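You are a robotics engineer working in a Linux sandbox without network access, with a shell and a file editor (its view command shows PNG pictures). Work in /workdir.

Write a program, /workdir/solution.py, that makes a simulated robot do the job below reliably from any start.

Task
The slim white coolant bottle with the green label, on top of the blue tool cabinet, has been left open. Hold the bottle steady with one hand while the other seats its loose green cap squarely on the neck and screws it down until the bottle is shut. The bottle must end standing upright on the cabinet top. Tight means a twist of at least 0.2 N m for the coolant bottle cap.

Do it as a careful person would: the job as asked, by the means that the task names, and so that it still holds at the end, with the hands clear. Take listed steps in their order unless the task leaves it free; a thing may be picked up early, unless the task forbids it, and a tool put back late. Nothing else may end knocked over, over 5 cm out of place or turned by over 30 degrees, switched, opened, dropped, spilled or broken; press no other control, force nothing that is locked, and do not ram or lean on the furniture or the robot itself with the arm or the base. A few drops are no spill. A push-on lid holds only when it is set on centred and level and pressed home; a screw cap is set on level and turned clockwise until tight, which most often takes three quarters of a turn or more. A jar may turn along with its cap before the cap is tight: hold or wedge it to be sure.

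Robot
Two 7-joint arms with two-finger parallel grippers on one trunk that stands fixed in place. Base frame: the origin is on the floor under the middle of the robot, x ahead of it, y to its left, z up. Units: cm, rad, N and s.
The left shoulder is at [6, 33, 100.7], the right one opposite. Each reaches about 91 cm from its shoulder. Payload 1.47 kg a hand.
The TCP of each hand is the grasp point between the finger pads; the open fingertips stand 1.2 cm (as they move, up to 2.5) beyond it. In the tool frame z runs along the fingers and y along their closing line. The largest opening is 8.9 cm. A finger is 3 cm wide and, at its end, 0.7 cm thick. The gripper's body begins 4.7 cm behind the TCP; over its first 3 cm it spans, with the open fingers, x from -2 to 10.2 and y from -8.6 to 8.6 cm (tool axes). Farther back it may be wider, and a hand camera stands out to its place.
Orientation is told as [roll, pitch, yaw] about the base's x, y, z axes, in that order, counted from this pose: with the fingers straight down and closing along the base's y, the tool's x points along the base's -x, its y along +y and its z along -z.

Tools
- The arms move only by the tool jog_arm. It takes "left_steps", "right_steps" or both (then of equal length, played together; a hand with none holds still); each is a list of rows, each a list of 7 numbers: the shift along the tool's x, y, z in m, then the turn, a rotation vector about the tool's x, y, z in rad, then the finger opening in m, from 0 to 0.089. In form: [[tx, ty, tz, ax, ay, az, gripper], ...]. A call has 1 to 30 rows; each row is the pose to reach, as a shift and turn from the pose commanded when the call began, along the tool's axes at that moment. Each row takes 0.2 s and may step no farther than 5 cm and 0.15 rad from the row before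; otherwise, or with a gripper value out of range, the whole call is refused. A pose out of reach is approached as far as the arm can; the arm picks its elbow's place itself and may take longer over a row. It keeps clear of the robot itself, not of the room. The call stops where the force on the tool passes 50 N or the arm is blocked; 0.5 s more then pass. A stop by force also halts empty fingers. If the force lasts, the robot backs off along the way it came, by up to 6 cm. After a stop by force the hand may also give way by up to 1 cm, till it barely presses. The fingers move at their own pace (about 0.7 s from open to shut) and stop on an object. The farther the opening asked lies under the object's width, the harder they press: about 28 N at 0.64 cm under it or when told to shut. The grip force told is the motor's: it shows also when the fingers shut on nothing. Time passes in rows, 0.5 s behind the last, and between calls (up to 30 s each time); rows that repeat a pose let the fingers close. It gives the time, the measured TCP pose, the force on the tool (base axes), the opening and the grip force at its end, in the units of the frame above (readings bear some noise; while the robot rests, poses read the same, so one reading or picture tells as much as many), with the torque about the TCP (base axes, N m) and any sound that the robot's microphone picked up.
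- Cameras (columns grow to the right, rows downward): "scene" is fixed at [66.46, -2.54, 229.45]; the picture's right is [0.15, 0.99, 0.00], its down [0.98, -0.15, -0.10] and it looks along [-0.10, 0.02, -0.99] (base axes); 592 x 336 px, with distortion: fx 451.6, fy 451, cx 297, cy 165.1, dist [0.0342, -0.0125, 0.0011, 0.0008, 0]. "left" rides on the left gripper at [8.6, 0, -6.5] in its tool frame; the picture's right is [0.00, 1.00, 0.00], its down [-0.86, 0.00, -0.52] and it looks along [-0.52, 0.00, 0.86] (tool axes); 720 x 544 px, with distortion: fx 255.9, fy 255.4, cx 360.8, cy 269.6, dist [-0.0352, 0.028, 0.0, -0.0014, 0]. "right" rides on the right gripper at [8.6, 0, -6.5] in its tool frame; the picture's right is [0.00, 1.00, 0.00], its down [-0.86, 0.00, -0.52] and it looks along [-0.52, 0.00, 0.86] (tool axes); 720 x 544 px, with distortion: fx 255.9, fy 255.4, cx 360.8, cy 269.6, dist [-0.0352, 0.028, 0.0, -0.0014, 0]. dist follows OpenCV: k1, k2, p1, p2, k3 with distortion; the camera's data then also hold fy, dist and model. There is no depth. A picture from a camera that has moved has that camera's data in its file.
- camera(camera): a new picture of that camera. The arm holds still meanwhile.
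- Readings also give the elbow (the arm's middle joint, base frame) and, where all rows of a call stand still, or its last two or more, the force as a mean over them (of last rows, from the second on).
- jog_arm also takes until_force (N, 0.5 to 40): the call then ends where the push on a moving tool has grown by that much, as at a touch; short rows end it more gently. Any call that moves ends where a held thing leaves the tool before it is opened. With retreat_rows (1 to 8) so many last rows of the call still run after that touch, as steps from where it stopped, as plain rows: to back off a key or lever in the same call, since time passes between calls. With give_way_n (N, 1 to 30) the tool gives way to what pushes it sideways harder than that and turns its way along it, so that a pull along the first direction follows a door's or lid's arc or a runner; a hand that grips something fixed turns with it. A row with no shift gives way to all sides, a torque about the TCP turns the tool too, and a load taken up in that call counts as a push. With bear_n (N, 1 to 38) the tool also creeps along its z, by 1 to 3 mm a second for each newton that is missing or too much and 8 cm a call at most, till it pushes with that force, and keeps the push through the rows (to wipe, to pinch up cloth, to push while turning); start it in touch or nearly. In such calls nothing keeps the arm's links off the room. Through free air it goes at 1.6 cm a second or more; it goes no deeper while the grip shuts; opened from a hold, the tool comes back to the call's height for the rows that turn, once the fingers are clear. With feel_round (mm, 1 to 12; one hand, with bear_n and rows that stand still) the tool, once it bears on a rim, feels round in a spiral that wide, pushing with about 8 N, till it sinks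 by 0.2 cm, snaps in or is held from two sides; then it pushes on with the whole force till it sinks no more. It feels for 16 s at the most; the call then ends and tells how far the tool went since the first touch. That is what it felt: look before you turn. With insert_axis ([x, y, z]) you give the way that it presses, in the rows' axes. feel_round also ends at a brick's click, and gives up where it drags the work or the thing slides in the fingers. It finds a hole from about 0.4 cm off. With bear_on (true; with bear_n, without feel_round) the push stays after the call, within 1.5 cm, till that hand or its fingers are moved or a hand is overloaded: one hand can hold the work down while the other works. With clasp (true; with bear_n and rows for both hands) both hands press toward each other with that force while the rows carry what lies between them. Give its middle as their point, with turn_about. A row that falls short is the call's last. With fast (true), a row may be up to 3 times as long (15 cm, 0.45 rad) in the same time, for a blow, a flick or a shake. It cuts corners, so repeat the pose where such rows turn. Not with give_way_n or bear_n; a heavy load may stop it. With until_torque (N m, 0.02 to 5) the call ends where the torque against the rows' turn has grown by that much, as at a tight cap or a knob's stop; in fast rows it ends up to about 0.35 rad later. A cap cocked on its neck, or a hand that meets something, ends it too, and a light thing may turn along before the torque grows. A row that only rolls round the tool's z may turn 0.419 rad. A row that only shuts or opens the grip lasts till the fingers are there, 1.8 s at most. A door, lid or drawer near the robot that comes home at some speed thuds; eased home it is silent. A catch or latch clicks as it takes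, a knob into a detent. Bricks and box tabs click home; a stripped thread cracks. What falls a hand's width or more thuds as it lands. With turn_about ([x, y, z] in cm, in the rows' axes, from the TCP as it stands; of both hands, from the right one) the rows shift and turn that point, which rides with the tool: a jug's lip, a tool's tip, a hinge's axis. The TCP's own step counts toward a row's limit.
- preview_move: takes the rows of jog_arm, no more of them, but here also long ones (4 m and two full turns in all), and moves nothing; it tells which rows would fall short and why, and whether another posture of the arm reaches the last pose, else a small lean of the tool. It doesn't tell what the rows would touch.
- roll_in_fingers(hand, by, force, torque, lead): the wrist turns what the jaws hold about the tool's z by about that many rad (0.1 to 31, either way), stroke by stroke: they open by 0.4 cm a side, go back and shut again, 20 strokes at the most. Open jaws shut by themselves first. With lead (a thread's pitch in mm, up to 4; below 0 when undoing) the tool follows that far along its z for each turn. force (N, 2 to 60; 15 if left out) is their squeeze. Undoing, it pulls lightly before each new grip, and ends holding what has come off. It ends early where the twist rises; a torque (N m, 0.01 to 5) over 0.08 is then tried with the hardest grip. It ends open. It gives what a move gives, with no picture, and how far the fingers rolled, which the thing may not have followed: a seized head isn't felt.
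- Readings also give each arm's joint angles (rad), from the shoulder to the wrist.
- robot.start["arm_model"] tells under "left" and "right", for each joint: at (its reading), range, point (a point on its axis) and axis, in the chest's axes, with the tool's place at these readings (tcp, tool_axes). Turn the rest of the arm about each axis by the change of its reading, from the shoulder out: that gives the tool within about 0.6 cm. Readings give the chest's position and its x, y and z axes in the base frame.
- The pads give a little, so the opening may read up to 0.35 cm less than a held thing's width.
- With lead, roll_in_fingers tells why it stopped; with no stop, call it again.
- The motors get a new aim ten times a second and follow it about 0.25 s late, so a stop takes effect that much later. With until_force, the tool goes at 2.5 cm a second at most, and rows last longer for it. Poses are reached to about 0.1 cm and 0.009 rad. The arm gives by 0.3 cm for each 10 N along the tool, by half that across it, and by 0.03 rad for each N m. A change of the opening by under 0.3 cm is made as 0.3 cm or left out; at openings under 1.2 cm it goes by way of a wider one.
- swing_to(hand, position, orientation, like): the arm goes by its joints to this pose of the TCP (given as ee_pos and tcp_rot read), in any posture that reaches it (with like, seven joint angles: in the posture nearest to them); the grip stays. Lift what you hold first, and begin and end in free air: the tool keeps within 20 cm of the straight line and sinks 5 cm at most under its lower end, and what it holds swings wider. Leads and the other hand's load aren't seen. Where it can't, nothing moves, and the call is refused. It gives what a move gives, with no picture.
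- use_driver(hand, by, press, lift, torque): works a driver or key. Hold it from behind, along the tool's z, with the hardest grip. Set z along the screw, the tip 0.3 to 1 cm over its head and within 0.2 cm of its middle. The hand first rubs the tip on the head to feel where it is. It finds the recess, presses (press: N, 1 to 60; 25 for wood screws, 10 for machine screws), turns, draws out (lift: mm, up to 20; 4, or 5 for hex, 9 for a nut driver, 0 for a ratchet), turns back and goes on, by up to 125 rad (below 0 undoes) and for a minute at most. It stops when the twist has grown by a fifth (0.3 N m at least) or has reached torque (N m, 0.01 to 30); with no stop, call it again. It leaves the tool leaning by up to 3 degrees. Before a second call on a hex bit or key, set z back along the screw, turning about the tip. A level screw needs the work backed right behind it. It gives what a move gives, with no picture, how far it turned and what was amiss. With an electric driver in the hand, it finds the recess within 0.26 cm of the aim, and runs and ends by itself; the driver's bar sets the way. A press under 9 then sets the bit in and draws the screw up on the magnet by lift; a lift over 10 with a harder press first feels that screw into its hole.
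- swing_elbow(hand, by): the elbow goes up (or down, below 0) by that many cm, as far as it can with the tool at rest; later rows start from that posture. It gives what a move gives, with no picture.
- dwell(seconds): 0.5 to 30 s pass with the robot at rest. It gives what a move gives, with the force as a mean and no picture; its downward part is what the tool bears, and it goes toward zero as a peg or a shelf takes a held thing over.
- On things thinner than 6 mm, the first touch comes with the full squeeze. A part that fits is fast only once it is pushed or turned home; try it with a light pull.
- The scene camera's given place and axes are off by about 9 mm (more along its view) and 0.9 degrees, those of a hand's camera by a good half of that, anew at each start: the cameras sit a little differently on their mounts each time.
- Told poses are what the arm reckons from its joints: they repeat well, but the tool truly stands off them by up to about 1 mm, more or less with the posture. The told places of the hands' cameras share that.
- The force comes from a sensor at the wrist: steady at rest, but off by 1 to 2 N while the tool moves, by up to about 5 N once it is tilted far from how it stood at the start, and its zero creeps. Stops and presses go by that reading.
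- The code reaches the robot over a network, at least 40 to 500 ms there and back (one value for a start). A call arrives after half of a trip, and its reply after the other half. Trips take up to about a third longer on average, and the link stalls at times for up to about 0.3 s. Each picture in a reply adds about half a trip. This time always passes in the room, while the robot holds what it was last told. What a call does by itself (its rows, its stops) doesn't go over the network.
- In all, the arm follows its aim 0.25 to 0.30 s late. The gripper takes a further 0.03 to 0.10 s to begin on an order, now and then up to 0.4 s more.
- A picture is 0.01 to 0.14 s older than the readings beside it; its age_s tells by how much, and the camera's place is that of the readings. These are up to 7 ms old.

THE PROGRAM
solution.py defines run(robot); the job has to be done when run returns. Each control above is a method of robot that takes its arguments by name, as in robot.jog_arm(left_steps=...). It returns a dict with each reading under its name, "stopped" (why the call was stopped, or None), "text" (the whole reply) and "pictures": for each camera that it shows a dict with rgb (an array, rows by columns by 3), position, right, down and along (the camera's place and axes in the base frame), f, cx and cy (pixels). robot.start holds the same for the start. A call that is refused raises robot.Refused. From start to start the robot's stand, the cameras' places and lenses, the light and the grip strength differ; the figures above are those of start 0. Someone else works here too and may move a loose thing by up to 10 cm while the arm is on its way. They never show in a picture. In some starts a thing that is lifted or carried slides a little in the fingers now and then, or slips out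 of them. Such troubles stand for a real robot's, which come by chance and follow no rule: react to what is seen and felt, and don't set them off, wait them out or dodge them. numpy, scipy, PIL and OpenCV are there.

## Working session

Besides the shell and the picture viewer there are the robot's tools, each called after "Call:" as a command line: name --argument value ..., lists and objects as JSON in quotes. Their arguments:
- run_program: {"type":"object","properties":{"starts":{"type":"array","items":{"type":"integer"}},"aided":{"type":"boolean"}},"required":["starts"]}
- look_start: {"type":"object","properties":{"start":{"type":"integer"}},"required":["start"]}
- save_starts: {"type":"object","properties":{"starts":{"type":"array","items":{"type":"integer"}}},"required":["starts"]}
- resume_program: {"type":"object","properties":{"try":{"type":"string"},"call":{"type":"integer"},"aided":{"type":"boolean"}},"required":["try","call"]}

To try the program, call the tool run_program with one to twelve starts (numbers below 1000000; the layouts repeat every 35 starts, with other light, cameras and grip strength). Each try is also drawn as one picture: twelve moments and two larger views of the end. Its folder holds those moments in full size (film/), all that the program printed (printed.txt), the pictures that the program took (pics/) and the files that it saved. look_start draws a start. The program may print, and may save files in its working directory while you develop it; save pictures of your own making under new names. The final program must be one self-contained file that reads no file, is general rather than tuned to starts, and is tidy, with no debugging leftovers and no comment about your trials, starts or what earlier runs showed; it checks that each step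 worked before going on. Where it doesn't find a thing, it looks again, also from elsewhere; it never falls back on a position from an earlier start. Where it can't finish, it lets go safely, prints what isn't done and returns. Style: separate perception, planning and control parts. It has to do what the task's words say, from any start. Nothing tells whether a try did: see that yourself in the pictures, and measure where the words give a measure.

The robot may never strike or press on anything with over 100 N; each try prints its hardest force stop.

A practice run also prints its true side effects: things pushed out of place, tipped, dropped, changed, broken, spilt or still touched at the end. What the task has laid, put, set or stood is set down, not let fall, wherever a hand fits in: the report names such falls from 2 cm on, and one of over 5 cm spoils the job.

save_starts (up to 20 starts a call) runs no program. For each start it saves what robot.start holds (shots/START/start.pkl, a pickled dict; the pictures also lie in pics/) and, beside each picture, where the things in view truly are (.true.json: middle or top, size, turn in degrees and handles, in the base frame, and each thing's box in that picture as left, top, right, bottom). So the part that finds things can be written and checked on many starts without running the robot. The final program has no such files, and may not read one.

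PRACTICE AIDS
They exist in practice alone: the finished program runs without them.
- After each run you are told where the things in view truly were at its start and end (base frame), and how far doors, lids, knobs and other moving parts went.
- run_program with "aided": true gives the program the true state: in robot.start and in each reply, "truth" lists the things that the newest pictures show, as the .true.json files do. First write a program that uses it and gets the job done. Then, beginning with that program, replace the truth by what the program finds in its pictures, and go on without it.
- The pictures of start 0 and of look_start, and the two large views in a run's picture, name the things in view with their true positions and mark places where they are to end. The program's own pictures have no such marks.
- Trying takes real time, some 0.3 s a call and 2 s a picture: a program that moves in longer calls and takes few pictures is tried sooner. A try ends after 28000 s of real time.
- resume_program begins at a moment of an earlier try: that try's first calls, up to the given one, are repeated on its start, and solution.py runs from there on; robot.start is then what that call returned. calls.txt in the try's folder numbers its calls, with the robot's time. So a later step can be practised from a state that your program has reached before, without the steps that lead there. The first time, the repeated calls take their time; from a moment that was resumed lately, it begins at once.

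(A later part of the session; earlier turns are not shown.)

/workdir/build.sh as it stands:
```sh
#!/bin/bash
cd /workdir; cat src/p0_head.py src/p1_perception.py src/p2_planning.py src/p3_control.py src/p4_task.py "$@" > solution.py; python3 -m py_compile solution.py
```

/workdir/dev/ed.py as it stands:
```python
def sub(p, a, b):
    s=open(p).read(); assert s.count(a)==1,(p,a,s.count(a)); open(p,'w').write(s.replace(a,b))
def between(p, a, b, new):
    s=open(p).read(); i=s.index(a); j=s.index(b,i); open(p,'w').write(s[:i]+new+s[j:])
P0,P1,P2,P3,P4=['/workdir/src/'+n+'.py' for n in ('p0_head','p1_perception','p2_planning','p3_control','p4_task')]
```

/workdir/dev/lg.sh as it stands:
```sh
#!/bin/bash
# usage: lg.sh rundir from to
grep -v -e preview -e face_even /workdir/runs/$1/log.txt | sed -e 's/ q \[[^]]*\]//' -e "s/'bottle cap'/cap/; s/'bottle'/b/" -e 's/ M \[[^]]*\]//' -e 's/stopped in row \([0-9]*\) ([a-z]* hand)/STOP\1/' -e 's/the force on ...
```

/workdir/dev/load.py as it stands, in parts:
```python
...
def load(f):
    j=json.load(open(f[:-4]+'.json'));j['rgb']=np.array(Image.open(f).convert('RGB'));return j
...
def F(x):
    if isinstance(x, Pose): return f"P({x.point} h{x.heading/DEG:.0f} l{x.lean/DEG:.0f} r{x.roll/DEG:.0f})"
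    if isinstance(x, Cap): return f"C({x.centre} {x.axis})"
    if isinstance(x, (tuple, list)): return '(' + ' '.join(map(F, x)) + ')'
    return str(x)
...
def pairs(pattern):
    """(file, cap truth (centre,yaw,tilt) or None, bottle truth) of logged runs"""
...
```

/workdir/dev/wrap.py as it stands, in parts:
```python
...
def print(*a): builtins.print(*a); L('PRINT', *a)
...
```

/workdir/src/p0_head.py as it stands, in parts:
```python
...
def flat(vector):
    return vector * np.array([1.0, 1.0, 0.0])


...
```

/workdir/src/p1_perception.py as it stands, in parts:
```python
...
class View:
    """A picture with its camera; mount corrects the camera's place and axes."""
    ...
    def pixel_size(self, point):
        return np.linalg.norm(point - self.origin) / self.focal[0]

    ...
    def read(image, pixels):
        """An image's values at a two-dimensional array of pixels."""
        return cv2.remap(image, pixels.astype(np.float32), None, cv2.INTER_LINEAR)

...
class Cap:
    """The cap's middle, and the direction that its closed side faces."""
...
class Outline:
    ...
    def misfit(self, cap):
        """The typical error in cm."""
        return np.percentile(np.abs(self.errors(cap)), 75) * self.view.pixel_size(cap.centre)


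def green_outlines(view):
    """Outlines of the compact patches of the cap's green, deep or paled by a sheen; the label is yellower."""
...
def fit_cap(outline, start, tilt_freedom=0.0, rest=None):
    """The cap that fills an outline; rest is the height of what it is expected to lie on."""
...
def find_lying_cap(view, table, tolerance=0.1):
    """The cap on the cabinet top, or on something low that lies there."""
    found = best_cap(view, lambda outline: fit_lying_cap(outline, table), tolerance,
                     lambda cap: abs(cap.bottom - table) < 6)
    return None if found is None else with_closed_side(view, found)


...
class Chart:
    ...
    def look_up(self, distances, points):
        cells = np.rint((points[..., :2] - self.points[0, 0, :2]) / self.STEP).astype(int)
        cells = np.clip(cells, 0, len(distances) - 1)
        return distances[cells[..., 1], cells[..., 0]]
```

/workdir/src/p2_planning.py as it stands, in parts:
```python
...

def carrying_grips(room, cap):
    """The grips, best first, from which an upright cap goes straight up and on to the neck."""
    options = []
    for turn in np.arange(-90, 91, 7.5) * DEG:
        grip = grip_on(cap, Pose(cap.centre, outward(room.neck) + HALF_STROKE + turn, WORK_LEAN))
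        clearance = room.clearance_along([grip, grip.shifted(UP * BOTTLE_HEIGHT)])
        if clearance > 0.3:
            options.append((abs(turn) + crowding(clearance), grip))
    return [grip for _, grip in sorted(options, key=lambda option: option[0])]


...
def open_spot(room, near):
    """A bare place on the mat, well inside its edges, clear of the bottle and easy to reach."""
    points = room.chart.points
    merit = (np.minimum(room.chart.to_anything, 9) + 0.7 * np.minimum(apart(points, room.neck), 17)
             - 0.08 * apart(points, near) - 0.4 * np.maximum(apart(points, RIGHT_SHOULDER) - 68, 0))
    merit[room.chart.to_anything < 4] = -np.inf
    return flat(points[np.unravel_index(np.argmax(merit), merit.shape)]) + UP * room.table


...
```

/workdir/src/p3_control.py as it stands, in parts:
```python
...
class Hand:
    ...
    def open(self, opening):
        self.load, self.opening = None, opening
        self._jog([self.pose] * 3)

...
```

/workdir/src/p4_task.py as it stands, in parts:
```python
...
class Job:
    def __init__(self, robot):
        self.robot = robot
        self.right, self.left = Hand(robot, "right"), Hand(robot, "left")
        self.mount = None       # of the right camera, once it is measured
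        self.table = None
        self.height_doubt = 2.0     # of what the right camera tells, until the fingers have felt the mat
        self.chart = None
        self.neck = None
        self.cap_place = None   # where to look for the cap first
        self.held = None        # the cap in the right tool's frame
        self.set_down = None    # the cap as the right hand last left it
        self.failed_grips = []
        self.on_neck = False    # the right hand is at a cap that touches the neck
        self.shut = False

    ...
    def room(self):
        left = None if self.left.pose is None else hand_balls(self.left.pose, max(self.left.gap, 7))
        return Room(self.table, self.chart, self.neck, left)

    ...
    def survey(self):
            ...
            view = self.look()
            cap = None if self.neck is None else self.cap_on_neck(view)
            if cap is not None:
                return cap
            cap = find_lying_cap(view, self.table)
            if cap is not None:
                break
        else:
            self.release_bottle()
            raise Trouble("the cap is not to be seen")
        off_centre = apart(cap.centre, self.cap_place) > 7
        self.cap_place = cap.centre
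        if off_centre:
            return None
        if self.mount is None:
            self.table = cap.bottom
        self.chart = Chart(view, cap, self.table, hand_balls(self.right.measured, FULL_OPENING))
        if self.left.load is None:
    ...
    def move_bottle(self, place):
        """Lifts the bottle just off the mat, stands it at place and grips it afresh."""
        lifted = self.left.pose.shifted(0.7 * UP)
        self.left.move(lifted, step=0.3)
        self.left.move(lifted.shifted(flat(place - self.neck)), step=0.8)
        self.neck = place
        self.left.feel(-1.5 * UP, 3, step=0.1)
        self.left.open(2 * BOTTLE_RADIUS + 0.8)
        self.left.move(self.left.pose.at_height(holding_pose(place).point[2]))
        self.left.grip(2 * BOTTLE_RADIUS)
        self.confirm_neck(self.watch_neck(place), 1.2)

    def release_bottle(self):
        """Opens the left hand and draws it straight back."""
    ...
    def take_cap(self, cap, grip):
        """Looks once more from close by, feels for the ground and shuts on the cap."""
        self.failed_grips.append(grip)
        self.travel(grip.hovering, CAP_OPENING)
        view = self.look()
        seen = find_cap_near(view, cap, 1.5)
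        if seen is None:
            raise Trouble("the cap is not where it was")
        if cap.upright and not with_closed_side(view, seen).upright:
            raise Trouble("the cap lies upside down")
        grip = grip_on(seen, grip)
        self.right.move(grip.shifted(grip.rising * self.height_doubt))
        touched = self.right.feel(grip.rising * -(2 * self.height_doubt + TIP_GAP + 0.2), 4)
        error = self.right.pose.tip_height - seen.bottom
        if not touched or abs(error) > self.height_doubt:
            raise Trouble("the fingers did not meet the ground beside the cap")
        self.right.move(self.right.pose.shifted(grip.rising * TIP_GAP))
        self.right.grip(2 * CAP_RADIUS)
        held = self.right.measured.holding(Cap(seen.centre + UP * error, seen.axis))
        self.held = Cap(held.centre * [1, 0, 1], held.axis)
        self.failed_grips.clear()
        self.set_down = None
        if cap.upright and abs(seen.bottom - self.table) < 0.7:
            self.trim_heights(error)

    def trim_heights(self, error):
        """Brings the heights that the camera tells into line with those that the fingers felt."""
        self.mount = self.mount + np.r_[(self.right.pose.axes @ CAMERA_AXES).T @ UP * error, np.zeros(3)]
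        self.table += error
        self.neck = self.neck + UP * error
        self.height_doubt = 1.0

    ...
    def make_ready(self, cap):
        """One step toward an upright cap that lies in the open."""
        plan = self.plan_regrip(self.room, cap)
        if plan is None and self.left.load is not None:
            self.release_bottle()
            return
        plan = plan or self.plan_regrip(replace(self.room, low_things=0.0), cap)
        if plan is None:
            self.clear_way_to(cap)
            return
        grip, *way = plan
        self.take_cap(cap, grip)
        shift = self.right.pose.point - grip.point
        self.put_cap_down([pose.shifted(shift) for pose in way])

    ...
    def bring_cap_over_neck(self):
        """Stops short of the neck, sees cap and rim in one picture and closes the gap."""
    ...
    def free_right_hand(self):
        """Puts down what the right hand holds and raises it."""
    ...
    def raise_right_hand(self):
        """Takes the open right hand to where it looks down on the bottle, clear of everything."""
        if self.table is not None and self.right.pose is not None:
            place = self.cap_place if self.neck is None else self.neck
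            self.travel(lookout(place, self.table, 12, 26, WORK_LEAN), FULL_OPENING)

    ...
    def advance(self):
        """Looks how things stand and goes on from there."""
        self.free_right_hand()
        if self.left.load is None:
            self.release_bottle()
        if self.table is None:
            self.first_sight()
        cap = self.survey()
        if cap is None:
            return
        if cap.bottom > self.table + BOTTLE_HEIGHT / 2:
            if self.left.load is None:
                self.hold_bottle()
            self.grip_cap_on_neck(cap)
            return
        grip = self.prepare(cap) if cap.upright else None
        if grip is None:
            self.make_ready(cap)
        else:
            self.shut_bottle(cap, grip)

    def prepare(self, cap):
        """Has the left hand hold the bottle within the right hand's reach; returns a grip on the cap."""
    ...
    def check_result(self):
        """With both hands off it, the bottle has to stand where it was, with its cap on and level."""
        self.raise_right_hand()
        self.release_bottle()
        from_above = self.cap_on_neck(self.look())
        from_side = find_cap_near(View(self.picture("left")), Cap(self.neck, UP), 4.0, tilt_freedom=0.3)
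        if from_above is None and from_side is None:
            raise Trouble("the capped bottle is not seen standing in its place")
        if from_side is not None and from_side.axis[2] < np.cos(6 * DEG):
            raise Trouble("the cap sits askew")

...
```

```bash
cd /workdir && cat dev/t8.py; cat > dev/t12.py <<'E'
exec(open('dev/load.py').read())
import sys
for f,c,b in pairs(sys.argv[1]):
    if c is None or 'right' not in f: continue
    if not (97.9<c[0][2]<101): continue
    v=View(load(f))
    r=find_lying_cap(v,96.0)
    if r is None: print(f,c,None); continue
    o=min(green_outlines(v),key=lambda o:o.misfit(r))
    free=fit_cap(o,Cap(o.guess,r.axis))
    print(f[5:],c,F(r),'%.3f'%o.misfit(r),F(free),'%.3f'%o.misfit(free),'px %.3f'%v.pixel_size(r.centre))
E
python3 dev/t12.py '02[12]_start*' | head -60
```

```text
exec(open('dev/load.py').read())
from collections import Counter
C=Counter()
for f,c,b in pairs('02[0-9]_start*'):
    if not c or 'right' not in f or c[0][2]>99: continue
    v=View(load(f));cap=find_lying_cap(v,96.3)
    t='up' if c[2]<5 else 'down' if c[2]>175 else 'edge' if abs(c[2]-90)<5 else 'lean'
    g=None if cap is None else 'up' if cap.axis[2]>.99 else 'down' if cap.axis[2]<-.99 else 'edge' if abs(cap.axis[2])<.01 else 'lean'
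    ang=np.degrees(np.arccos(unit(v.origin-c[0])[2]))
    C[t,g]+=1
    if t!=g: print(f,t,g,round(ang),F(cap))
print(C)
022_start35/pics/043_right.png (array([ 72.4, -13.4,  98.8]), 144.0, 0.0) C([ 72.86 -13.51  97.73] [0. 0. 1.]) 0.043 C([ 72.77 -13.5   97.87] [0. 0. 1.]) 0.043 px 0.167
022_start35/pics/045_right.png (array([ 72.4, -13.4,  98.8]), 144.0, 0.0) C([ 72.06 -13.22  97.98] [0. 0. 1.]) 0.045 C([ 72.04 -13.23  98.07] [0. 0. 1.]) 0.048 px 0.147
022_start35/pics/051_right.png (array([ 72.4, -13.4,  98.8]), 144.0, 0.0) C([ 72.13 -13.17  97.79] [0. 0. 1.]) 0.050 C([ 72.21 -13.15  97.49] [0. 0. 1.]) 0.061 px 0.148
022_start35/pics/055_right.png (array([ 72.4, -13.4,  98.8]), 144.0, 0.0) C([ 71.64 -13.29  99.38] [0. 0. 1.]) 0.014 C([ 71.64 -13.29  99.38] [0. 0. 1.]) 0.014 px 0.063
022_start35/pics/057_right.png (array([ 72.4, -13.4,  98.8]), 144.0, 0.0) C([ 72.23 -13.14  97.25] [0. 0. 1.]) 0.060 C([ 72.18 -13.15  97.49] [0. 0. 1.]) 0.060 px 0.151
022_start35/pics/060_right.png (array([ 72.4, -13.4,  98.8]), 144.0, 0.0) C([ 71.73 -13.58  99.47] [0. 0. 1.]) 0.016 C([ 71.73 -13.58  99.47] [0. 0. 1.]) 0.016 px 0.063
runs/022_start35/pics/063_right.png (array([ 72.4, -13.4,  98.8]), 144.0, 0.0) None
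runs/022_start35/pics/065_right.png (array([ 72.4, -13.4,  98.8]), 144.0, 0.0) None
runs/022_start35/pics/068_right.png (array([ 72.4, -13.4,  98.8]), 144.0, 0.0) None
runs/022_start35/pics/070_right.png (array([ 72.4, -13.4,  98.8]), 144.0, 0.0) None
runs/022_start35/pics/073_right.png (array([ 72.4, -13.4,  98.8]), 144.0, 0.0) None
runs/022_start35/pics/075_right.png (array([ 72.4, -13.4,  98.8]), 144.0, 0.0) None
022_start35/pics/078_right.png (array([ 72.4, -13.4,  98.8]), 144.0, 0.0) C([ 71.72 -13.96  99.29] [0. 0. 1.]) 0.017 C([ 71.72 -13.96  99.29] [0. 0. 1.]) 0.017 px 0.069
```

```bash
cd /workdir && grep -n "injected" runs/022_start35/log.txt; dev/lg.sh 022_start35 95 200 | grep -v '^ #[0-9]* \[' | head -70
```

```text
64:PRINT Setback: injected cloth.
 #48 pic right (b, [70.9, 4.0, 105.9], 134.0, 0) (cap, [72.4, -13.4, 98.8], 144.0, 0)
 = find_lying_cap C([ 72.68 -13.26 96.69] [0. 0. 1.])
 = find_neck [ 70.48 3.71 115.8 ]
>inspect C([ 72.68 -13.26 96.69] [0. 0. 1.])
 #50 pic right (b, [70.9, 4.0, 105.9], 134.0, 0) (cap, [72.4, -13.4, 98.8], 144.0, 0)
 = find_lying_cap C([ 72.24 -13.42 98.39] [0. 0. 1.])
 = inspect C([ 72.24 -13.42 98.39] [0. 0. 1.])
 = survey C([ 72.24 -13.42 98.39] [0. 0. 1.])
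 = plan_work_place [ 70.48 3.71 115.8 ]
>hold_bottle 
 #53 pic right (b, [70.9, 4.0, 105.9], 134.0, 0) (cap, [72.4, -13.4, 98.8], 144.0, 0)
 = find_neck [ 70.52 4.09 115.8 ]
 #55 pic right (b, [70.9, 4.0, 105.9], 134.0, 0) (cap, [72.4, -13.4, 98.8], 144.0, 0)
 = find_neck [ 70.6 3.98 115.8 ]
 #57 pic right (b, [70.9, 4.0, 105.9], 134.0, 0) (cap, [72.4, -13.4, 98.8], 144.0, 0)
 = find_neck [ 70.59 3.96 115.8 ]
 #59 pic right (b, [70.9, 4.0, 105.9], 134.0, 0) (cap, [72.4, -13.4, 98.8], 144.0, 0)
 = find_neck [ 70.61 3.95 115.8 ]
 #61 pic right (b, [70.9, 4.0, 105.9], 134.0, 0) (cap, [72.4, -13.4, 98.8], 144.0, 0)
 = find_neck [ 70.59 3.98 115.8 ]
 #63 pic right (b, [70.9, 3.9, 105.9], 134.0, 0) (cap, [72.4, -13.4, 98.8], 144.0, 0)
 = find_neck [ 70.57 3.86 115.8 ]
>first_in_reach 
 = first_in_reach (P([ 71.81 -14.14 100.37] h59 l60 r0) P([ 71.81 -14.14 119.37] h59 l60 r0) P([ 66.64 -1.12 119.37] h52 l60 r0) P([ 70.05 3.2 119.37] h52 l60 r0) P([ 69.
>take_cap C([ 72.24 -13.42 98.39] [0. 0. 1.]) P([ 71.81 -14.14 100.37] h59 l60 r0)
 #66 pic right (b, [70.8, 3.8, 105.9], 134.0, 0) (cap, [72.4, -13.4, 98.8], 144.0, 0)
 = find_cap_near C([ 72.28 -13.41 98.39] [0. 0. 1.])
>bring_cap_over_neck 
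 #72 pic right (b, [70.8, 3.8, 105.9], 134.0, 0) (cap, [67.3, -0.2, 117.5], 134.0, 1)
 = find_cap_near C([ 67.23 -0.18 117.14] [ 0. -0.01 1. ])
 = find_neck [ 70.58 3.86 115.8 ]
>seat_cap 
>cap_depth 
 = cap_depth 1.02
>cap_depth 
 = cap_depth 1.02
>screw_down 
>tighten [ 70.6 3.84 115.59] -0.04 0.03
 = tighten 0.39
 = screw_down (0.75 0.39)
>check_result 
 #107 pic right (b, [70.6, 3.7, 105.9], 130.0, 0) (cap, [70.6, 3.7, 115.4], -134.0, 0)
 = find_cap_near C([ 70.26 3.64 115.4 ] [0. 0. 1.])
 #108 pic left (b, [70.6, 3.7, 105.9], 130.0, 0) (cap, [70.6, 3.7, 115.4], -134.0, 0)
 = find_cap_near C([ 71.57 3.02 115.87] [-0.01 0.02 1. ])
PRINT The bottle is shut: 0.75 turns, twist 0.39 N m.
```

```bash
cd /workdir && ./build.sh dev/wrap.py dev/inject2.py && echo ok
```

```text
ok
```

Call:
run_program --starts '[43,45,47,53,55,63]' --aided true

```text
start 43: the program ran to its end; ended at 173 s after 105 calls; force stops 0; side effects: none; picture: runs/023_start43/film.png
truly, at the start (base frame, cm): coolant bottle middle [74.4, 7.6, 105.9], turned 135.0 degrees; coolant bottle cap middle [63.6, -2.8, 96.8], turned 135.0 degrees
truly, at the end (base frame, cm): coolant bottle middle [74.4, 7.5, 105.9], turned 131.0 degrees; coolant bottle cap middle [74.4, 7.5, 115.4], turned 173.0 degrees; measuring jug middle [83.4, 11.3, 103.2], turned -125.0 degrees; top tool cabinet drawer middle [81.5, 10.4, 86.3], slid to 0.0 (shut 0.0, open 37.5); folded cleaning cloth middle [80.3, -13.8, 97.0], turned 135.0 degrees; second tool cabinet drawer middle [81.5, 10.4, 75.5], slid to 0.0 (shut 0.0, open 37.5); mixing paddle middle [92.3, -18.7, 96.6], turned -135.0 degrees; lid middle [106.1, 11.3, 122.0], turned -155.0 degrees
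truly, parts that move: top tool cabinet drawer slides from 0 (shut) to 375 (open) mm: 0 at the start, 0 to 0 on the way, 0 at the end; second tool cabinet drawer slides from 0 (shut) to 375 (open) mm: 0 at the start, 0 to 0 on the way, 0 at the end; third tool cabinet drawer slides from 0 (shut) to 375 (open) mm: 0 at the start, 0 to 0 on the way, 0 at the end
Setback: injected cloth.
The bottle is shut: 0.73 turns, twist 0.35 N m.

start 45: the program ran to its end; ended at 201 s after 133 calls; force stops 0; side effects: none; picture: runs/023_start45/film.png
truly, at the start (base frame, cm): coolant bottle middle [78.0, 11.2, 105.9], turned 135.0 degrees
truly, at the end (base frame, cm): coolant bottle middle [76.1, 9.8, 105.9], turned 129.0 degrees; coolant bottle cap middle [76.1, 9.8, 115.4], turned -130.0 degrees; measuring jug middle [87.0, 14.8, 103.2], turned -125.0 degrees; top tool cabinet drawer middle [85.0, 14.0, 86.3], slid to 0.0 (shut 0.0, open 37.5); folded cleaning cloth middle [83.8, -10.3, 97.0], turned 135.0 degrees; second tool cabinet drawer middle [85.0, 14.0, 75.5], slid to 0.0 (shut 0.0, open 37.5); mixing paddle middle [95.8, -15.2, 96.6], turned -135.0 degrees
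truly, parts that move: top tool cabinet drawer slides from 0 (shut) to 375 (open) mm: 0 at the start, 0 to 0 on the way, 0 at the end; second tool cabinet drawer slides from 0 (shut) to 375 (open) mm: 0 at the start, 0 to 0 on the way, 0 at the end; third tool cabinet drawer slides from 0 (shut) to 375 (open) mm: 0 at the start, 0 to 0 on the way, 0 at the end
Setback: the right hand fell short.
The bottle is shut: 0.75 turns, twist 0.37 N m.

start 47: the program ran to its end; ended at 441 s after 306 calls; force stops 0; side effects: coolant/cap tipped; coolant/cap was dropped, not set down; picture: runs/023_start47/film.png
truly, at the start (base frame, cm): coolant bottle middle [70.9, 4.1, 105.9], turned 135.0 degrees; coolant bottle cap middle [60.1, -6.4, 96.8], turned 135.0 degrees
truly, at the end (base frame, cm): coolant bottle middle [70.3, 1.4, 105.9], turned 115.0 degrees; measuring jug middle [79.9, 7.8, 103.2], turned -125.0 degrees; coolant bottle cap middle [78.1, 2.1, 96.8], turned 86.0 degrees; top tool cabinet drawer middle [78.0, 6.9, 86.3], slid to 0.0 (shut 0.0, open 37.5); folded cleaning cloth middle [76.9, -17.5, 97.0], turned 135.0 degrees; second tool cabinet drawer middle [78.0, 6.9, 75.5], slid to 0.0 (shut 0.0, open 37.5); mixing paddle middle [88.7, -22.3, 96.6], turned -135.0 degrees; lid middle [102.5, 7.8, 122.0], turned -155.0 degrees
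truly, parts that move: top tool cabinet drawer slides from 0 (shut) to 375 (open) mm: 0 at the start, 0 to 0 on the way, 0 at the end; second tool cabinet drawer slides from 0 (shut) to 375 (open) mm: 0 at the start, 0 to 0 on the way, 0 at the end; third tool cabinet drawer slides from 0 (shut) to 375 (open) mm: 0 at the start, 0 to 0 on the way, 0 at the end
Setback: injected offset drop.
Setback: the fingers did not meet the ground beside the cap.
Setback: the fingers did not meet the ground beside the cap.
Setback: the right hand shut to 0.0 cm instead of 3.8 cm.
Setback: the right hand shut to 0.0 cm instead of 3.8 cm.
Setback: there is no way to get at the cap.
Setback: there is no way to get at the cap.
Setback: the right hand shut to 0.0 cm instead of 3.8 cm.
Setback: the cap is not to be seen.
Setback: there is no way to get at the cap.
Setback: there is no way to get at the cap.
Setback: there is no way to get at the cap.
Setback: there is no way to get at the cap.
Setback: there is no way to get at the cap.
Setback: there is no way to get at the cap.
Not done: the cap is not screwed down on the bottle.

start 53: the program ran to its end; ended at 161 s after 83 calls; force stops 0; side effects: none; picture: runs/023_start53/film.png
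truly, at the start (base frame, cm): coolant bottle middle [70.9, 4.1, 105.9], turned 135.0 degrees; coolant bottle cap middle [60.1, -6.4, 96.8], turned 135.0 degrees
truly, at the end (base frame, cm): coolant bottle middle [70.8, 3.9, 105.9], turned 132.0 degrees; coolant bottle cap middle [70.8, 3.9, 115.4], turned -125.0 degrees; measuring jug middle [79.9, 7.8, 103.2], turned -125.0 degrees; top tool cabinet drawer middle [78.0, 6.9, 86.3], slid to 0.0 (shut 0.0, open 37.5); folded cleaning cloth middle [76.7, -17.3, 97.0], turned 135.0 degrees; second tool cabinet drawer middle [78.0, 6.9, 75.5], slid to 0.0 (shut 0.0, open 37.5); mixing paddle middle [88.7, -22.3, 96.6], turned -135.0 degrees; lid middle [102.5, 7.8, 122.0], turned -155.0 degrees
truly, parts that move: top tool cabinet drawer slides from 0 (shut) to 375 (open) mm: 0 at the start, 0 to 0 on the way, 0 at the end; second tool cabinet drawer slides from 0 (shut) to 375 (open) mm: 0 at the start, 0 to 0 on the way, 0 at the end; third tool cabinet drawer slides from 0 (shut) to 375 (open) mm: 0 at the start, 0 to 0 on the way, 0 at the end
Setback: injected near.
The bottle is shut: 0.75 turns, twist 0.35 N m.

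start 55: the program ran to its end; ended at 169 s after 108 calls; force stops 0; side effects: coolant was pushed out of place; picture: runs/023_start55/film.png
truly, at the start (base frame, cm): coolant bottle middle [74.4, 7.6, 105.9], turned 135.0 degrees
truly, at the end (base frame, cm): coolant bottle middle [64.2, 1.5, 105.9], turned 133.0 degrees; coolant bottle cap middle [74.9, 16.7, 96.8], turned -48.0 degrees; measuring jug middle [83.4, 11.3, 103.2], turned -125.0 degrees; folded cleaning cloth middle [80.3, -13.8, 97.0], turned 135.0 degrees; top tool cabinet drawer middle [81.5, 10.4, 86.3], slid to 0.0 (shut 0.0, open 37.5); second tool cabinet drawer middle [81.5, 10.4, 75.5], slid to 0.0 (shut 0.0, open 37.5)
truly, parts that move: top tool cabinet drawer slides from 0 (shut) to 375 (open) mm: 0 at the start, 0 to 0 on the way, 0 at the end; second tool cabinet drawer slides from 0 (shut) to 375 (open) mm: 0 at the start, 0 to 0 on the way, 0 at the end; third tool cabinet drawer slides from 0 (shut) to 375 (open) mm: 0 at the start, 0 to 0 on the way, 0 at the end
Setback: what the right hand held slipped out.
Setback: injected offset drop.
Setback: the cap is not to be seen.
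Setback: there is no way to get at the cap.
Setback: there is no way to get at the cap.
Setback: there is no way to get at the cap.
Setback: there is no way to get at the cap.
Setback: there is no way to get at the cap.
Setback: there is no way to get at the cap.
Setback: there is no way to get at the cap.
Setback: there is no way to get at the cap.
Not done: the cap is not screwed down on the bottle.

start 63: the program ran to its end; ended at 360 s after 149 calls; force stops 0; side effects: coolant/cap tipped; picture: runs/023_start63/film.png
truly, at the start (base frame, cm): coolant bottle middle [78.0, 11.2, 105.9], turned 135.0 degrees
truly, at the end (base frame, cm): coolant bottle middle [76.2, 9.9, 105.9], turned 133.0 degrees; coolant bottle cap middle [82.0, 6.6, 96.8], turned 2.0 degrees; measuring jug middle [87.0, 14.8, 103.2], turned -125.0 degrees; top tool cabinet drawer middle [85.0, 14.0, 86.3], slid to 0.0 (shut 0.0, open 37.5); folded cleaning cloth middle [83.8, -10.3, 97.0], turned 135.0 degrees; second tool cabinet drawer middle [85.0, 14.0, 75.5], slid to 0.0 (shut 0.0, open 37.5); mixing paddle middle [95.8, -15.2, 96.6], turned -135.0 degrees
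truly, parts that move: top tool cabinet drawer slides from 0 (shut) to 375 (open) mm: 0 at the start, 0 to 0 on the way, 0 at the end; second tool cabinet drawer slides from 0 (shut) to 375 (open) mm: 0 at the start, 0 to 0 on the way, 0 at the end; third tool cabinet drawer slides from 0 (shut) to 375 (open) mm: 0 at the start, 0 to 0 on the way, 0 at the end
Setback: injected offset drop.
Setback: there is no way to get at the cap.
Setback: there is no way to get at the cap.
Setback: there is no way to get at the cap.
Setback: there is no way to get at the cap.
Setback: there is no way to get at the cap.
Setback: there is no way to get at the cap.
Setback: there is no way to get at the cap.
Setback: there is no way to get at the cap.
Not done: the cap is not screwed down on the bottle.
```

```bash
cd /workdir && cat dev/drops.py && python3 dev/drops.py 2>&1 | tail -50; python3 dev/sum.py 023
```

```text
import sys,glob,re,ast,numpy as np
B={0:(70.9,4.1),2:(74.4,7.6),1:(78.0,11.2)}
def uw(p,n):
    d=np.array(p[:2])-(np.array(B[n%35%3])+[-10.8,-10.5]);return 'u%5.1f w%5.1f'%((d[0]+d[1])*.707,(d[0]-d[1])*.707)
for d in sorted(sum([glob.glob(f'/workdir/runs/{a}_start*') for a in sys.argv[1:]],[])):
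    n=int(d.split('start')[-1]);L=open(d+'/log.txt').read().split('\n');step=''
    for i,l in enumerate(L):
        if l.startswith('>') and not l.startswith('>cap_d'): step=l.split()[0]
        if l.startswith('PRINT') and ('slipped' in l or 'injected A' in l):
            last=[x for x in L[:i] if ' r n=' in x][-1];p=ast.literal_eval(re.search(r'\} \[|n=\d+  ',last) and re.findall(r'\[[-\d., ]+\]',last)[1])
            nxt=next(x for x in L[i:] if ' pic right' in x);m=re.search(r"'bottle cap', (\[[^]]*\]), [-\d.]+, ([-\d.]+)",nxt)
            r=re.search(r'row (\d+)',last);rows=re.search(r'n=(\d+)',last)[1]
            print(d[-12:],'slip' if 'slip' in l else 'inj ',step[:8],(r[1] if r else '-')+'/'+rows,uw(p,n),'h%5.1f'%(p[2]-98.7),'->',(uw(ast.literal_eval(m[1]),n)+' tilt '+m[2]) if m else 'LOST')
023_start43 ['172'] m0.05 t-0.55 <injected cloth.> R:up  t0.03 d0.08 FEEL d1.05 <0.73 turns, twist 0.35 N m.>  0.02 -0.    1.  ]
023_start45 ['200'] m0.02 MOVE t0.05 <the right hand fell short.> R:up R:up  t0.13 MOVE t-0.20 d0.84 <0.75 turns, twist 0.37 N m.>  0. -0.  1.]) 0.0s
023_start47 ['441'] m0.04 t0.66 <injected offset drop.> R:up  R:up <the fingers did not meet the ground beside the cap.> R:up <the fingers did not meet the ground beside the cap.> R:up t0.66 t-0.23 d0.60 <the right hand shut to 0.0 cm instead of 3.8 cm.> R:down R:edge  d0.59 <the right hand shut to 0.0 cm instead of 3.8 cm.> R:up  R:up <there is no way to get at the cap.> R:up <there is no way to get at the cap.> R:up d0.60 <the right hand shut to 0.0 cm instead of 3.8 cm.> <the cap is not to be seen.> R:down  <there is no way to get at the cap.> R:down  <there is no way to get at the cap.> R:down  <there is no way to get at the cap.> R:down  <there is no way to get at the cap.> R:down  <there is no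 way to get at the cap.> R:down  <there is no way to get at the cap.> <Not done: the cap is not screwed down on the bottle.> 0. 0. 1.]) 0.0s
023_start53 ['159'] m0.04 t-0.41 <injected near.> t0.05 d0.97 <0.75 turns, twist 0.35 N m.> 0.   0.01 1.  ]) 0
023_start55 ['169'] m0.06 t-0.76 <SLIP.> t0.07 <injected offset drop.> <the cap is not to be seen.> R:up MOVE R:up R:up  <there is no way to get at the cap.> R:up  <there is no way to get at the cap.> R:up  <there is no way to get at the cap.> R:up  <there is no way to get at the cap.> R:up  <there is no way to get at the cap.> R:up  <there is no way to get at the cap.> R:up  <there is no way to get at the cap.> R:up  <there is no way to get at the cap.> <Not done: the cap is not screwed down on the bottle.> -0.  0.  1.]) 0.0s
023_start63 ['360'] m0.01 MOVE t0.24 <injected offset drop.> R:down R:down  <there is no way to get at the cap.> R:down  <there is no way to get at the cap.> R:down  <there is no way to get at the cap.> R:down  <there is no way to get at the cap.> R:down  <there is no way to get at the cap.> R:down  <there is no way to get at the cap.> R:down  <there is no way to get at the cap.> R:down  <there is no way to get at the cap.> <Not done: the cap is not screwed down on the bottle.> 0.01 0.01 1.  ]) 0
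```

View /workdir/runs/023_start47/film.png

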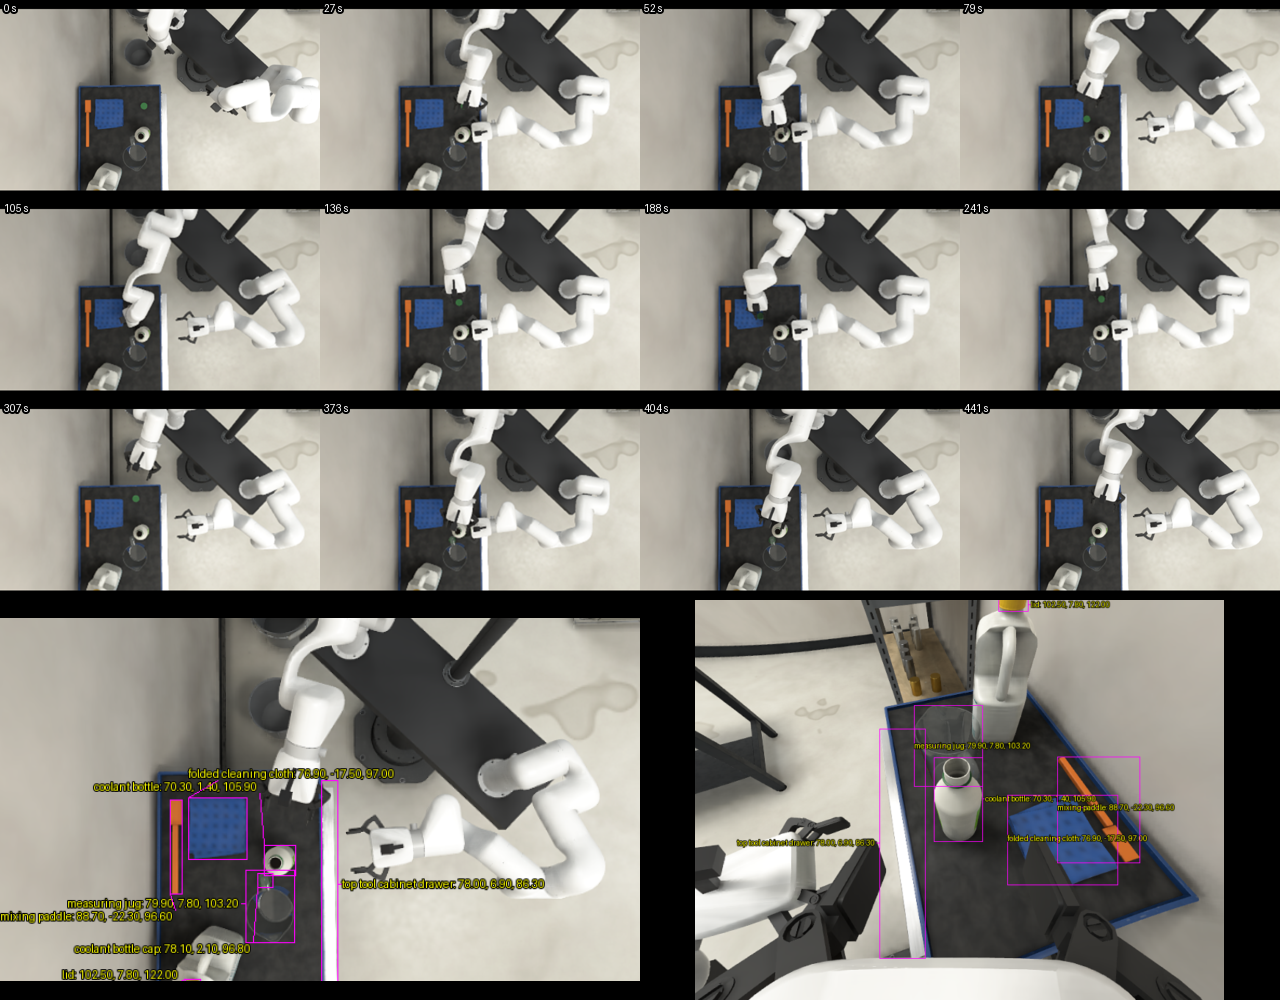

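```bash
cd /workdir && grep -n -e "cap_depth 0" -e "trim" -e PRINT runs/023_start47/log.txt | head -20; dev/lg.sh 023_start47 30 235 200 | cut -c1-190 | grep -v -e "^ #[0-9]* \[[0-9]*\] . n=[0-9]* \[" -e first_in -e open_spot
```

```text
57:>trim_heights  0.66
70:PRINT Setback: injected offset drop.
111:PRINT Setback: the fingers did not meet the ground beside the cap.
140:PRINT Setback: the fingers did not meet the ground beside the cap.
172:>trim_heights  0.66
217:>trim_heights  -0.23
227:  = cap_depth 0.60 0.0s
229:  = cap_depth 0.60 0.0s
235:PRINT Setback: the right hand shut to 0.0 cm instead of 3.8 cm.
337:  = cap_depth 0.59 0.0s
339:  = cap_depth 0.59 0.0s
345:PRINT Setback: the right hand shut to 0.0 cm instead of 3.8 cm.
377:PRINT Setback: there is no way to get at the cap.
390:PRINT Setback: there is no way to get at the cap.
466:  = cap_depth 0.60 0.0s
468:  = cap_depth 0.60 0.0s
474:PRINT Setback: the right hand shut to 0.0 cm instead of 3.8 cm.
502:PRINT Setback: the cap is not to be seen.
544:PRINT Setback: there is no way to get at the cap.
573:PRINT Setback: there is no way to get at the cap.
 = find_neck [ 70.78 4.07 115.29]
 #17 pic right (b, [70.9, 4.1, 105.9], 135.0, 0) (cap, [60.1, -6.4, 96.8], 135.0, 0)
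 = find_neck [ 70.79 4.05 115.29]
 #19 pic right (b, [70.9, 4.1, 105.9], 135.0, 0) (cap, [60.1, -6.4, 96.8], 135.0, 0)
 = find_neck [ 70.79 4.05 115.29]
 #20 [27] l n=15 {'until_force': 4} [70.52, 4.19, 103.94] F [0.4, 1.0, -1.7] gap 8.89 
 #21 pic right (b, [70.9, 4.1, 105.9], 135.0, 0) (cap, [60.1, -6.4, 96.8], 135.0, 0)
 = find_neck [ 70.79 4.06 115.29]
 #23 pic right (b, [70.9, 4.0, 105.9], 134.0, 0) (cap, [60.1, -6.4, 96.8], 135.0, 0)
 = find_neck [ 70.74 3.95 115.29]
>take_cap C([60.22 -6.37 96.19] [0. 0. 1.]) P([59.7 -7.03 98.17] h52 l60 r0)
 #26 pic right (b, [70.9, 4.0, 105.9], 134.0, 0) (cap, [60.1, -6.4, 96.8], 135.0, 0)
 = find_cap_near C([60.09 -6.32 96.14] [0. 0. 1.])
 #28 [35] r n=30 {'until_force': 4} [59.62, -7.0, 98.41] F [0.0, -0.6, 0.7] gap 5.2 STOP15: force
>trim_heights 0.66
mode offset /workdir/runs/023_start47
>bring_cap_over_neck 
 #32 pic right (b, [70.9, 4.0, 105.9], 134.0, 0) (cap, [67.4, -0.3, 117.6], 136.0, 0)
 = find_cap_near C([ 67.34 -0.25 117.29] [0. 0. 1.])
 = find_neck [ 70.76 3.92 115.94]
 #33 [44] r n=11 {'until_force': 4} [70.25, 3.32, 119.3] F [0.1, -0.9, 0.2] gap 3.72 
PRINT Setback: injected offset drop.
>survey 
 #42 pic right (b, [70.9, 4.0, 105.9], 134.0, 0) (cap, [71.8, -8.2, 96.8], 177.0, 0)
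 = find_lying_cap C([72. -8.12 96.93] [0. 0. 1.])
>survey 
 #44 pic right (b, [70.9, 4.0, 105.9], 134.0, 0) (cap, [71.8, -8.2, 96.8], 177.0, 0)
 = find_lying_cap C([72. -8.14 97.01] [0. 0. 1.])
 = survey C([72. -8.14 97.01] [0. 0. 1.])
>make_ready C([72. -8.14 97.01] [0. 0. 1.])
>survey 
 #48 pic right (b, [70.9, 4.0, 105.9], 134.0, 0) (cap, [71.8, -8.2, 96.8], 177.0, 0)
 = find_lying_cap C([72.02 -8.16 96.88] [0. 0. 1.])
 = find_neck [ 70.81 3.86 115.94]
 = survey C([72.02 -8.16 96.88] [0. 0. 1.])
>make_ready C([72.02 -8.16 96.88] [0. 0. 1.])
>take_cap C([72.02 -8.16 96.88] [0. 0. 1.]) P([71.72 -8.11 99.1 ] h-9 l20 r0)
 #51 pic right (b, [70.9, 4.0, 105.9], 134.0, 0) (cap, [71.8, -8.2, 96.8], 177.0, 0)
 = find_cap_near C([71.55 -8.13 96.34] [0. 0. 1.])
 #53 [68] r n=17 {'until_force': 4} [71.28, -8.04, 99.71] F [-0.6, -0.2, 2.1] gap 5.2 STOP4: force
PRINT Setback: the fingers did not meet the ground beside the cap.
>survey 
 #57 pic right (b, [70.9, 4.0, 105.9], 134.0, 0) (cap, [71.8, -8.2, 96.8], 177.0, 0)
 = find_lying_cap C([71.96 -8.16 97.09] [0. 0. 1.])
 = find_neck [ 70.8 3.88 115.94]
>inspect C([71.96 -8.16 97.09] [0. 0. 1.])
 #59 pic right (b, [70.9, 4.0, 105.9], 134.0, 0) (cap, [71.8, -8.2, 96.8], 177.0, 0)
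 = find_lying_cap C([71.83 -8.18 96.98] [0. 0. 1.])
 = inspect C([71.83 -8.18 96.98] [0. 0. 1.])
 = survey C([71.83 -8.18 96.98] [0. 0. 1.])
>make_ready C([71.83 -8.18 96.98] [0. 0. 1.])
>take_cap C([71.83 -8.18 96.98] [0. 0. 1.]) P([71. -8.04 98.95] h-9 l60 r0)
 #63 pic right (b, [70.9, 4.0, 105.9], 134.0, 0) (cap, [71.8, -8.2, 96.8], 177.0, 0)
 = find_cap_near C([71.78 -8.13 96.91] [0. 0. 1.])
 #65 [84] r n=17 {'until_force': 4} [70.94, -7.99, 99.61] F [-1.0, 0.2, 1.4] gap 5.2 STOP5: force
PRINT Setback: the fingers did not meet the ground beside the cap.
>survey 
 #69 pic right (b, [70.9, 4.0, 105.9], 134.0, 0) (cap, [71.8, -8.2, 96.8], 177.0, 0)
 = find_lying_cap C([72.06 -8.15 96.9 ] [0. 0. 1.])
 = find_neck [ 70.83 3.87 115.94]
>inspect C([72.06 -8.15 96.9 ] [0. 0. 1.])
 #71 pic right (b, [70.9, 4.0, 105.9], 134.0, 0) (cap, [71.8, -8.2, 96.8], 177.0, 0)
 = find_lying_cap C([71.79 -8.18 96.84] [0. 0. 1.])
 = inspect C([71.79 -8.18 96.84] [0. 0. 1.])
 = survey C([71.79 -8.18 96.84] [0. 0. 1.])
>make_ready C([71.79 -8.18 96.84] [0. 0. 1.])
>take_cap C([71.79 -8.18 96.84] [0. 0. 1.]) P([71.51 -8.05 99.06] h-24 l20 r-180)
 #76 pic right (b, [70.9, 4.0, 105.9], 134.0, 0) (cap, [71.8, -8.2, 96.8], 177.0, 0)
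 = find_cap_near C([71.73 -8.19 96.88] [0. 0. 1.])
 #78 [105] r n=17 {'until_force': 4} [71.46, -8.05, 99.42] F [-0.7, 0.0, 1.0] gap 5.2 STOP9: force
>trim_heights 0.66
>put_cap_down (P([ 71.46 -8.05 100.87] h-24 l20 r-180) P([ 68.65 -8.42 100.87] h-24 l20 r-180) P([ 65.84 -8.79 100.87] h-23 l20 r-180) P([ 63.03 -9.17 100.87] h-22 l20 r-180) P([ 60.22 -9.54
 #82 [112] r n=17 {'until_force': 3} [60.24, -9.63, 99.75] F [0.0, 0.5, 1.0] gap 3.77 STOP11: force
>survey 
 #87 pic right (b, [70.9, 4.0, 105.9], 134.0, 0) (cap, [60.6, -9.7, 96.8], 180.0, 0)
 = find_lying_cap C([60.08 -9.93 97.64] [0. 0. 1.])
 = find_neck [ 69.79 3.3 116.6 ]
 = survey C([60.08 -9.93 97.64] [0. 0. 1.])
>hold_bottle 
 #89 pic right (b, [70.9, 4.0, 105.9], 134.0, 0) (cap, [60.6, -9.7, 96.8], 180.0, 0)
 = find_neck [ 69.81 3.38 116.6 ]
 #91 pic right (b, [70.9, 4.0, 105.9], 134.0, 0) (cap, [60.6, -9.7, 96.8], 180.0, 0)
 = find_neck [ 69.79 3.36 116.6 ]
 #93 pic right (b, [70.9, 4.0, 105.9], 134.0, 0) (cap, [60.6, -9.7, 96.8], 180.0, 0)
 = find_neck [ 69.8 3.36 116.6 ]
 #95 pic right (b, [70.9, 4.0, 105.9], 134.0, 0) (cap, [60.6, -9.7, 96.8], 180.0, 0)
 = find_neck [ 69.8 3.34 116.6 ]
 #96 [132] l n=15 {'until_force': 4} [69.6, 3.5, 105.26] F [0.2, 1.0, -1.5] gap 8.89 
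 #97 pic right (b, [71.0, 3.7, 105.9], 130.0, 0) (cap, [60.6, -9.7, 96.8], 180.0, 0)
 = find_neck [ 69.9 3.08 116.6 ]
 #99 pic right (b, [70.6, 2.7, 105.9], 124.0, 0) (cap, [60.6, -9.7, 96.8], 180.0, 0)
 = find_neck [ 69.51 2.15 116.6 ]
>take_cap C([60.08 -9.93 97.64] [0. 0. 1.]) P([ 59.56 -10.58 99.61] h51 l60 r0)
 #102 pic right (b, [70.6, 2.7, 105.9], 124.0, 0) (cap, [60.6, -9.7, 96.8], 180.0, 0)
 = find_cap_near C([ 60.15 -10.17 97.04] [0. 0. 1.])
 #104 [140] r n=17 {'until_force': 4} [59.6, -10.83, 98.42] F [-0.3, -0.9, 0.8] gap 5.2 STOP13: force
>trim_heights -0.23
>bring_cap_over_neck 
 #108 pic right (b, [70.6, 2.7, 105.9], 124.0, 0) (cap, [66.4, -1.5, 117.9], 180.0, 1)
 = find_cap_near C([ 66.02 -1.95 117.51] [0.01 0.01 1. ])
 = find_neck [ 69.86 1.92 116.37]
 #109 [149] r n=12 {'until_force': 4} [69.47, 1.23, 119.92] F [-0.3, -0.2, -0.2] gap 3.72 
>seat_cap 
 #110 [153] r n=28 {'until_force': 4} [69.43, 1.24, 118.5] F [0.2, -0.5, 0.9] gap 3.72 STOP20: force
>cap_depth 
 = cap_depth 0.60
>cap_depth 
 = cap_depth 0.60
>screw_down 
 #111 [156] r n=8 {'until_torque': 0.2} [69.03, 1.77, 118.54] F [-0.4, -0.1, 2.6] gap 3.72 
PRINT Setback: the right hand shut to 0.0 cm instead of 3.8 cm.
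>survey 
 #118 pic right (b, [70.6, 2.7, 105.9], 124.0, 0) (cap, [72.8, -11.6, 98.8], -147.0, 180)
 = find_lying_cap C([ 72.54 -11.68 98.62] [-0.91 -0.34 0.23])
>survey 
 #120 pic right (b, [70.6, 2.7, 105.9], 124.0, 0) (cap, [72.8, -11.6, 98.8], -147.0, 180)
 = find_lying_cap C([ 72.41 -11.68 98.53] [-0. -0. -1.])
>inspect C([ 72.41 -11.68 98.53] [-0. -0. -1.])
 #122 pic right (b, [70.6, 2.7, 105.9], 124.0, 0) (cap, [72.8, -11.6, 98.8], -147.0, 180)
 = find_lying_cap C([ 72.26 -11.94 98.98] [-0. -0. -1.])
 = inspect C([ 72.26 -11.94 98.98] [-0. -0. -1.])
 = survey C([ 72.26 -11.94 98.98] [-0. -0. -1.])
>make_ready C([ 72.26 -11.94 98.98] [-0. -0. -1.])
```

```bash
cd /workdir && ls runs | sed 's/_start.*//' | sort | uniq -c | tr '\n' ' '; echo; python3 dev/drops.py 010 011 012 013 014 015 016 017 018 019 020 021 022 023 2>&1 | grep -v "inj " | tail -50
```

```text
      1 003       1 004       6 005       8 006       1 007       1 008       1 009       1 010       1 011       1 012       1 013       1 014       1 015       3 016       1 017       6 018       1 019      12 020       8 021       8 022       6 023 
s/018_start0 slip >bring_c 10/13 u  0.1 w  0.2 h 20.5 -> u -0.6 w -0.3 tilt 0
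s/018_start8 slip >bring_c 9/13 u -0.7 w -0.1 h 20.1 -> u -2.6 w -0.6 tilt 0
/020_start12 slip >bring_c 10/13 u  1.3 w  0.2 h 20.8 -> u  2.5 w -0.0 tilt 0
/020_start18 slip >bring_c 13/14 u  6.8 w  0.7 h 20.2 -> u  0.2 w -0.5 tilt 180
/020_start18 slip >put_cap 3/3 u -3.1 w  0.1 h  5.4 -> u -2.0 w  0.7 tilt 90
/020_start18 slip >take_ca 5/5 u -2.1 w  1.4 h  6.3 -> u -0.4 w  1.4 tilt 180
/020_start19 slip >bring_c 10/13 u -0.3 w  1.4 h 19.2 -> u  5.2 w  0.5 tilt 180
/020_start19 slip >put_cap 21/21 u -1.3 w -0.1 h  5.1 -> u  6.5 w  1.1 tilt 0
/020_start19 slip >put_cap 8/8 u -2.9 w  1.2 h  4.3 -> LOST
/020_start20 slip >bring_c 8/13 u -0.6 w  0.1 h 17.9 -> u -1.1 w  0.2 tilt 0
/021_start19 slip >put_cap 10/21 u -1.9 w  0.7 h  2.0 -> u -0.4 w -0.3 tilt 180
/021_start19 slip >put_cap 7/16 u -3.6 w  2.2 h  2.3 -> u  0.6 w -2.1 tilt 180
/021_start25 slip >trim_he 11/12 u -1.8 w  1.0 h 20.7 -> u -0.1 w  0.4 tilt 180
/021_start25 slip >put_cap 8/10 u -7.8 w  1.2 h  1.8 -> u-10.0 w  2.2 tilt 0
/021_start29 slip >trim_he 5/12 u -0.7 w  0.2 h 10.4 -> u  0.8 w -0.0 tilt 0
/021_start29 slip >bring_c 12/13 u  5.7 w  0.8 h 20.6 -> u  1.2 w  0.6 tilt 0
/022_start34 slip >trim_he 9/27 u -5.8 w -0.0 h  2.0 -> u -5.2 w -2.6 tilt 0
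/022_start34 slip >put_cap 14/23 u -7.5 w -1.3 h  2.4 -> u-10.6 w -5.1 tilt 180
/022_start34 slip >put_cap 23/23 u -6.6 w  1.0 h  2.2 -> u -7.0 w -5.9 tilt 180
/023_start55 slip >bring_c 7/13 u -0.8 w  0.2 h 15.5 -> u  2.5 w -0.5 tilt 0
```

```bash
cd /workdir && python3 - <<'E'
exec(open('dev/ed.py').read())
sub(P4,'''        """Looks once more from close by, feels for the ground and shuts on the cap."""
''','''        """Looks once more from close by, feels for the ground and shuts on the cap.

        Returns how much higher the ground was than the camera told.
        """
''')
sub(P4,'''        if cap.upright and abs(seen.bottom - self.table) < 0.7:
            self.trim_heights(error)
''','''        return error
''')
sub(P4,'''        self.take_cap(cap, grip)
        self.bring_cap_over_neck()
''','''        self.trim_heights(self.take_cap(cap, grip))
        self.bring_cap_over_neck()
''')
sub(P4,'''        grip = self.prepare(cap) if cap.upright else None
''','''        grip = self.prepare(cap) if cap.upright and lies_in_the_open(self.room, cap) else None
''')
sub(P2,'''def carrying_grips(room, cap):
''','''def lies_in_the_open(room, cap):
    """Whether fingers that come down beside the cap meet nothing but the mat."""
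    return abs(cap.bottom - room.table) < 1.0 and room.chart.look_up(room.chart.to_anything, cap.centre) >= 4


def carrying_grips(room, cap):
''')
sub(P2,"merit[room.chart.to_anything < 4] = -np.inf","merit[room.chart.to_anything < 5] = -np.inf")
sub(P4,'''        self.neck = None
        self.cap_place''','''        self.neck = None
        self.bottle_shift = np.zeros(3)     # how far the left hand has moved the bottle
        self.cap_place''')
sub(P4,'''        self.neck = place
        self.left.feel''','''        self.bottle_shift, self.neck = self.bottle_shift + flat(place - self.neck), place
        self.left.feel''')
sub(P4,'''        self.free_right_hand()
        self.check_result()
''','''        self.free_right_hand()
        self.raise_right_hand()
        if np.linalg.norm(self.bottle_shift) > 3:
            self.move_bottle(self.neck - self.bottle_shift)
        self.check_result()
''')
sub(P4,'''        self.raise_right_hand()
        self.release_bottle()
        from_above''','''        self.release_bottle()
        from_above''')
E
grep -h "trim_heights" runs/020_start*/log.txt runs/021*/log.txt runs/022*/log.txt | awk '{printf "%s ", $2}'
```

```text
0.78 -0.09 -0.62 -0.09 0.28 0.65 0.42 0.07 0.02 -0.41 0.02 -0.20 -0.94 -0.03 0.20 -0.05 -0.05 0.37 0.03 0.04 0.08 -0.07 -0.35 0.03 -0.18 0.14 -0.14 0.91 -0.05 0.00 0.63 0.00 -0.02 0.11 -0.02 -0.57 -0.01 0.01 -0.67 -0.10 -0.20 0.17 0.29 -0.04 0.06 -0.81 -0.00 0.01 -0.51 
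```

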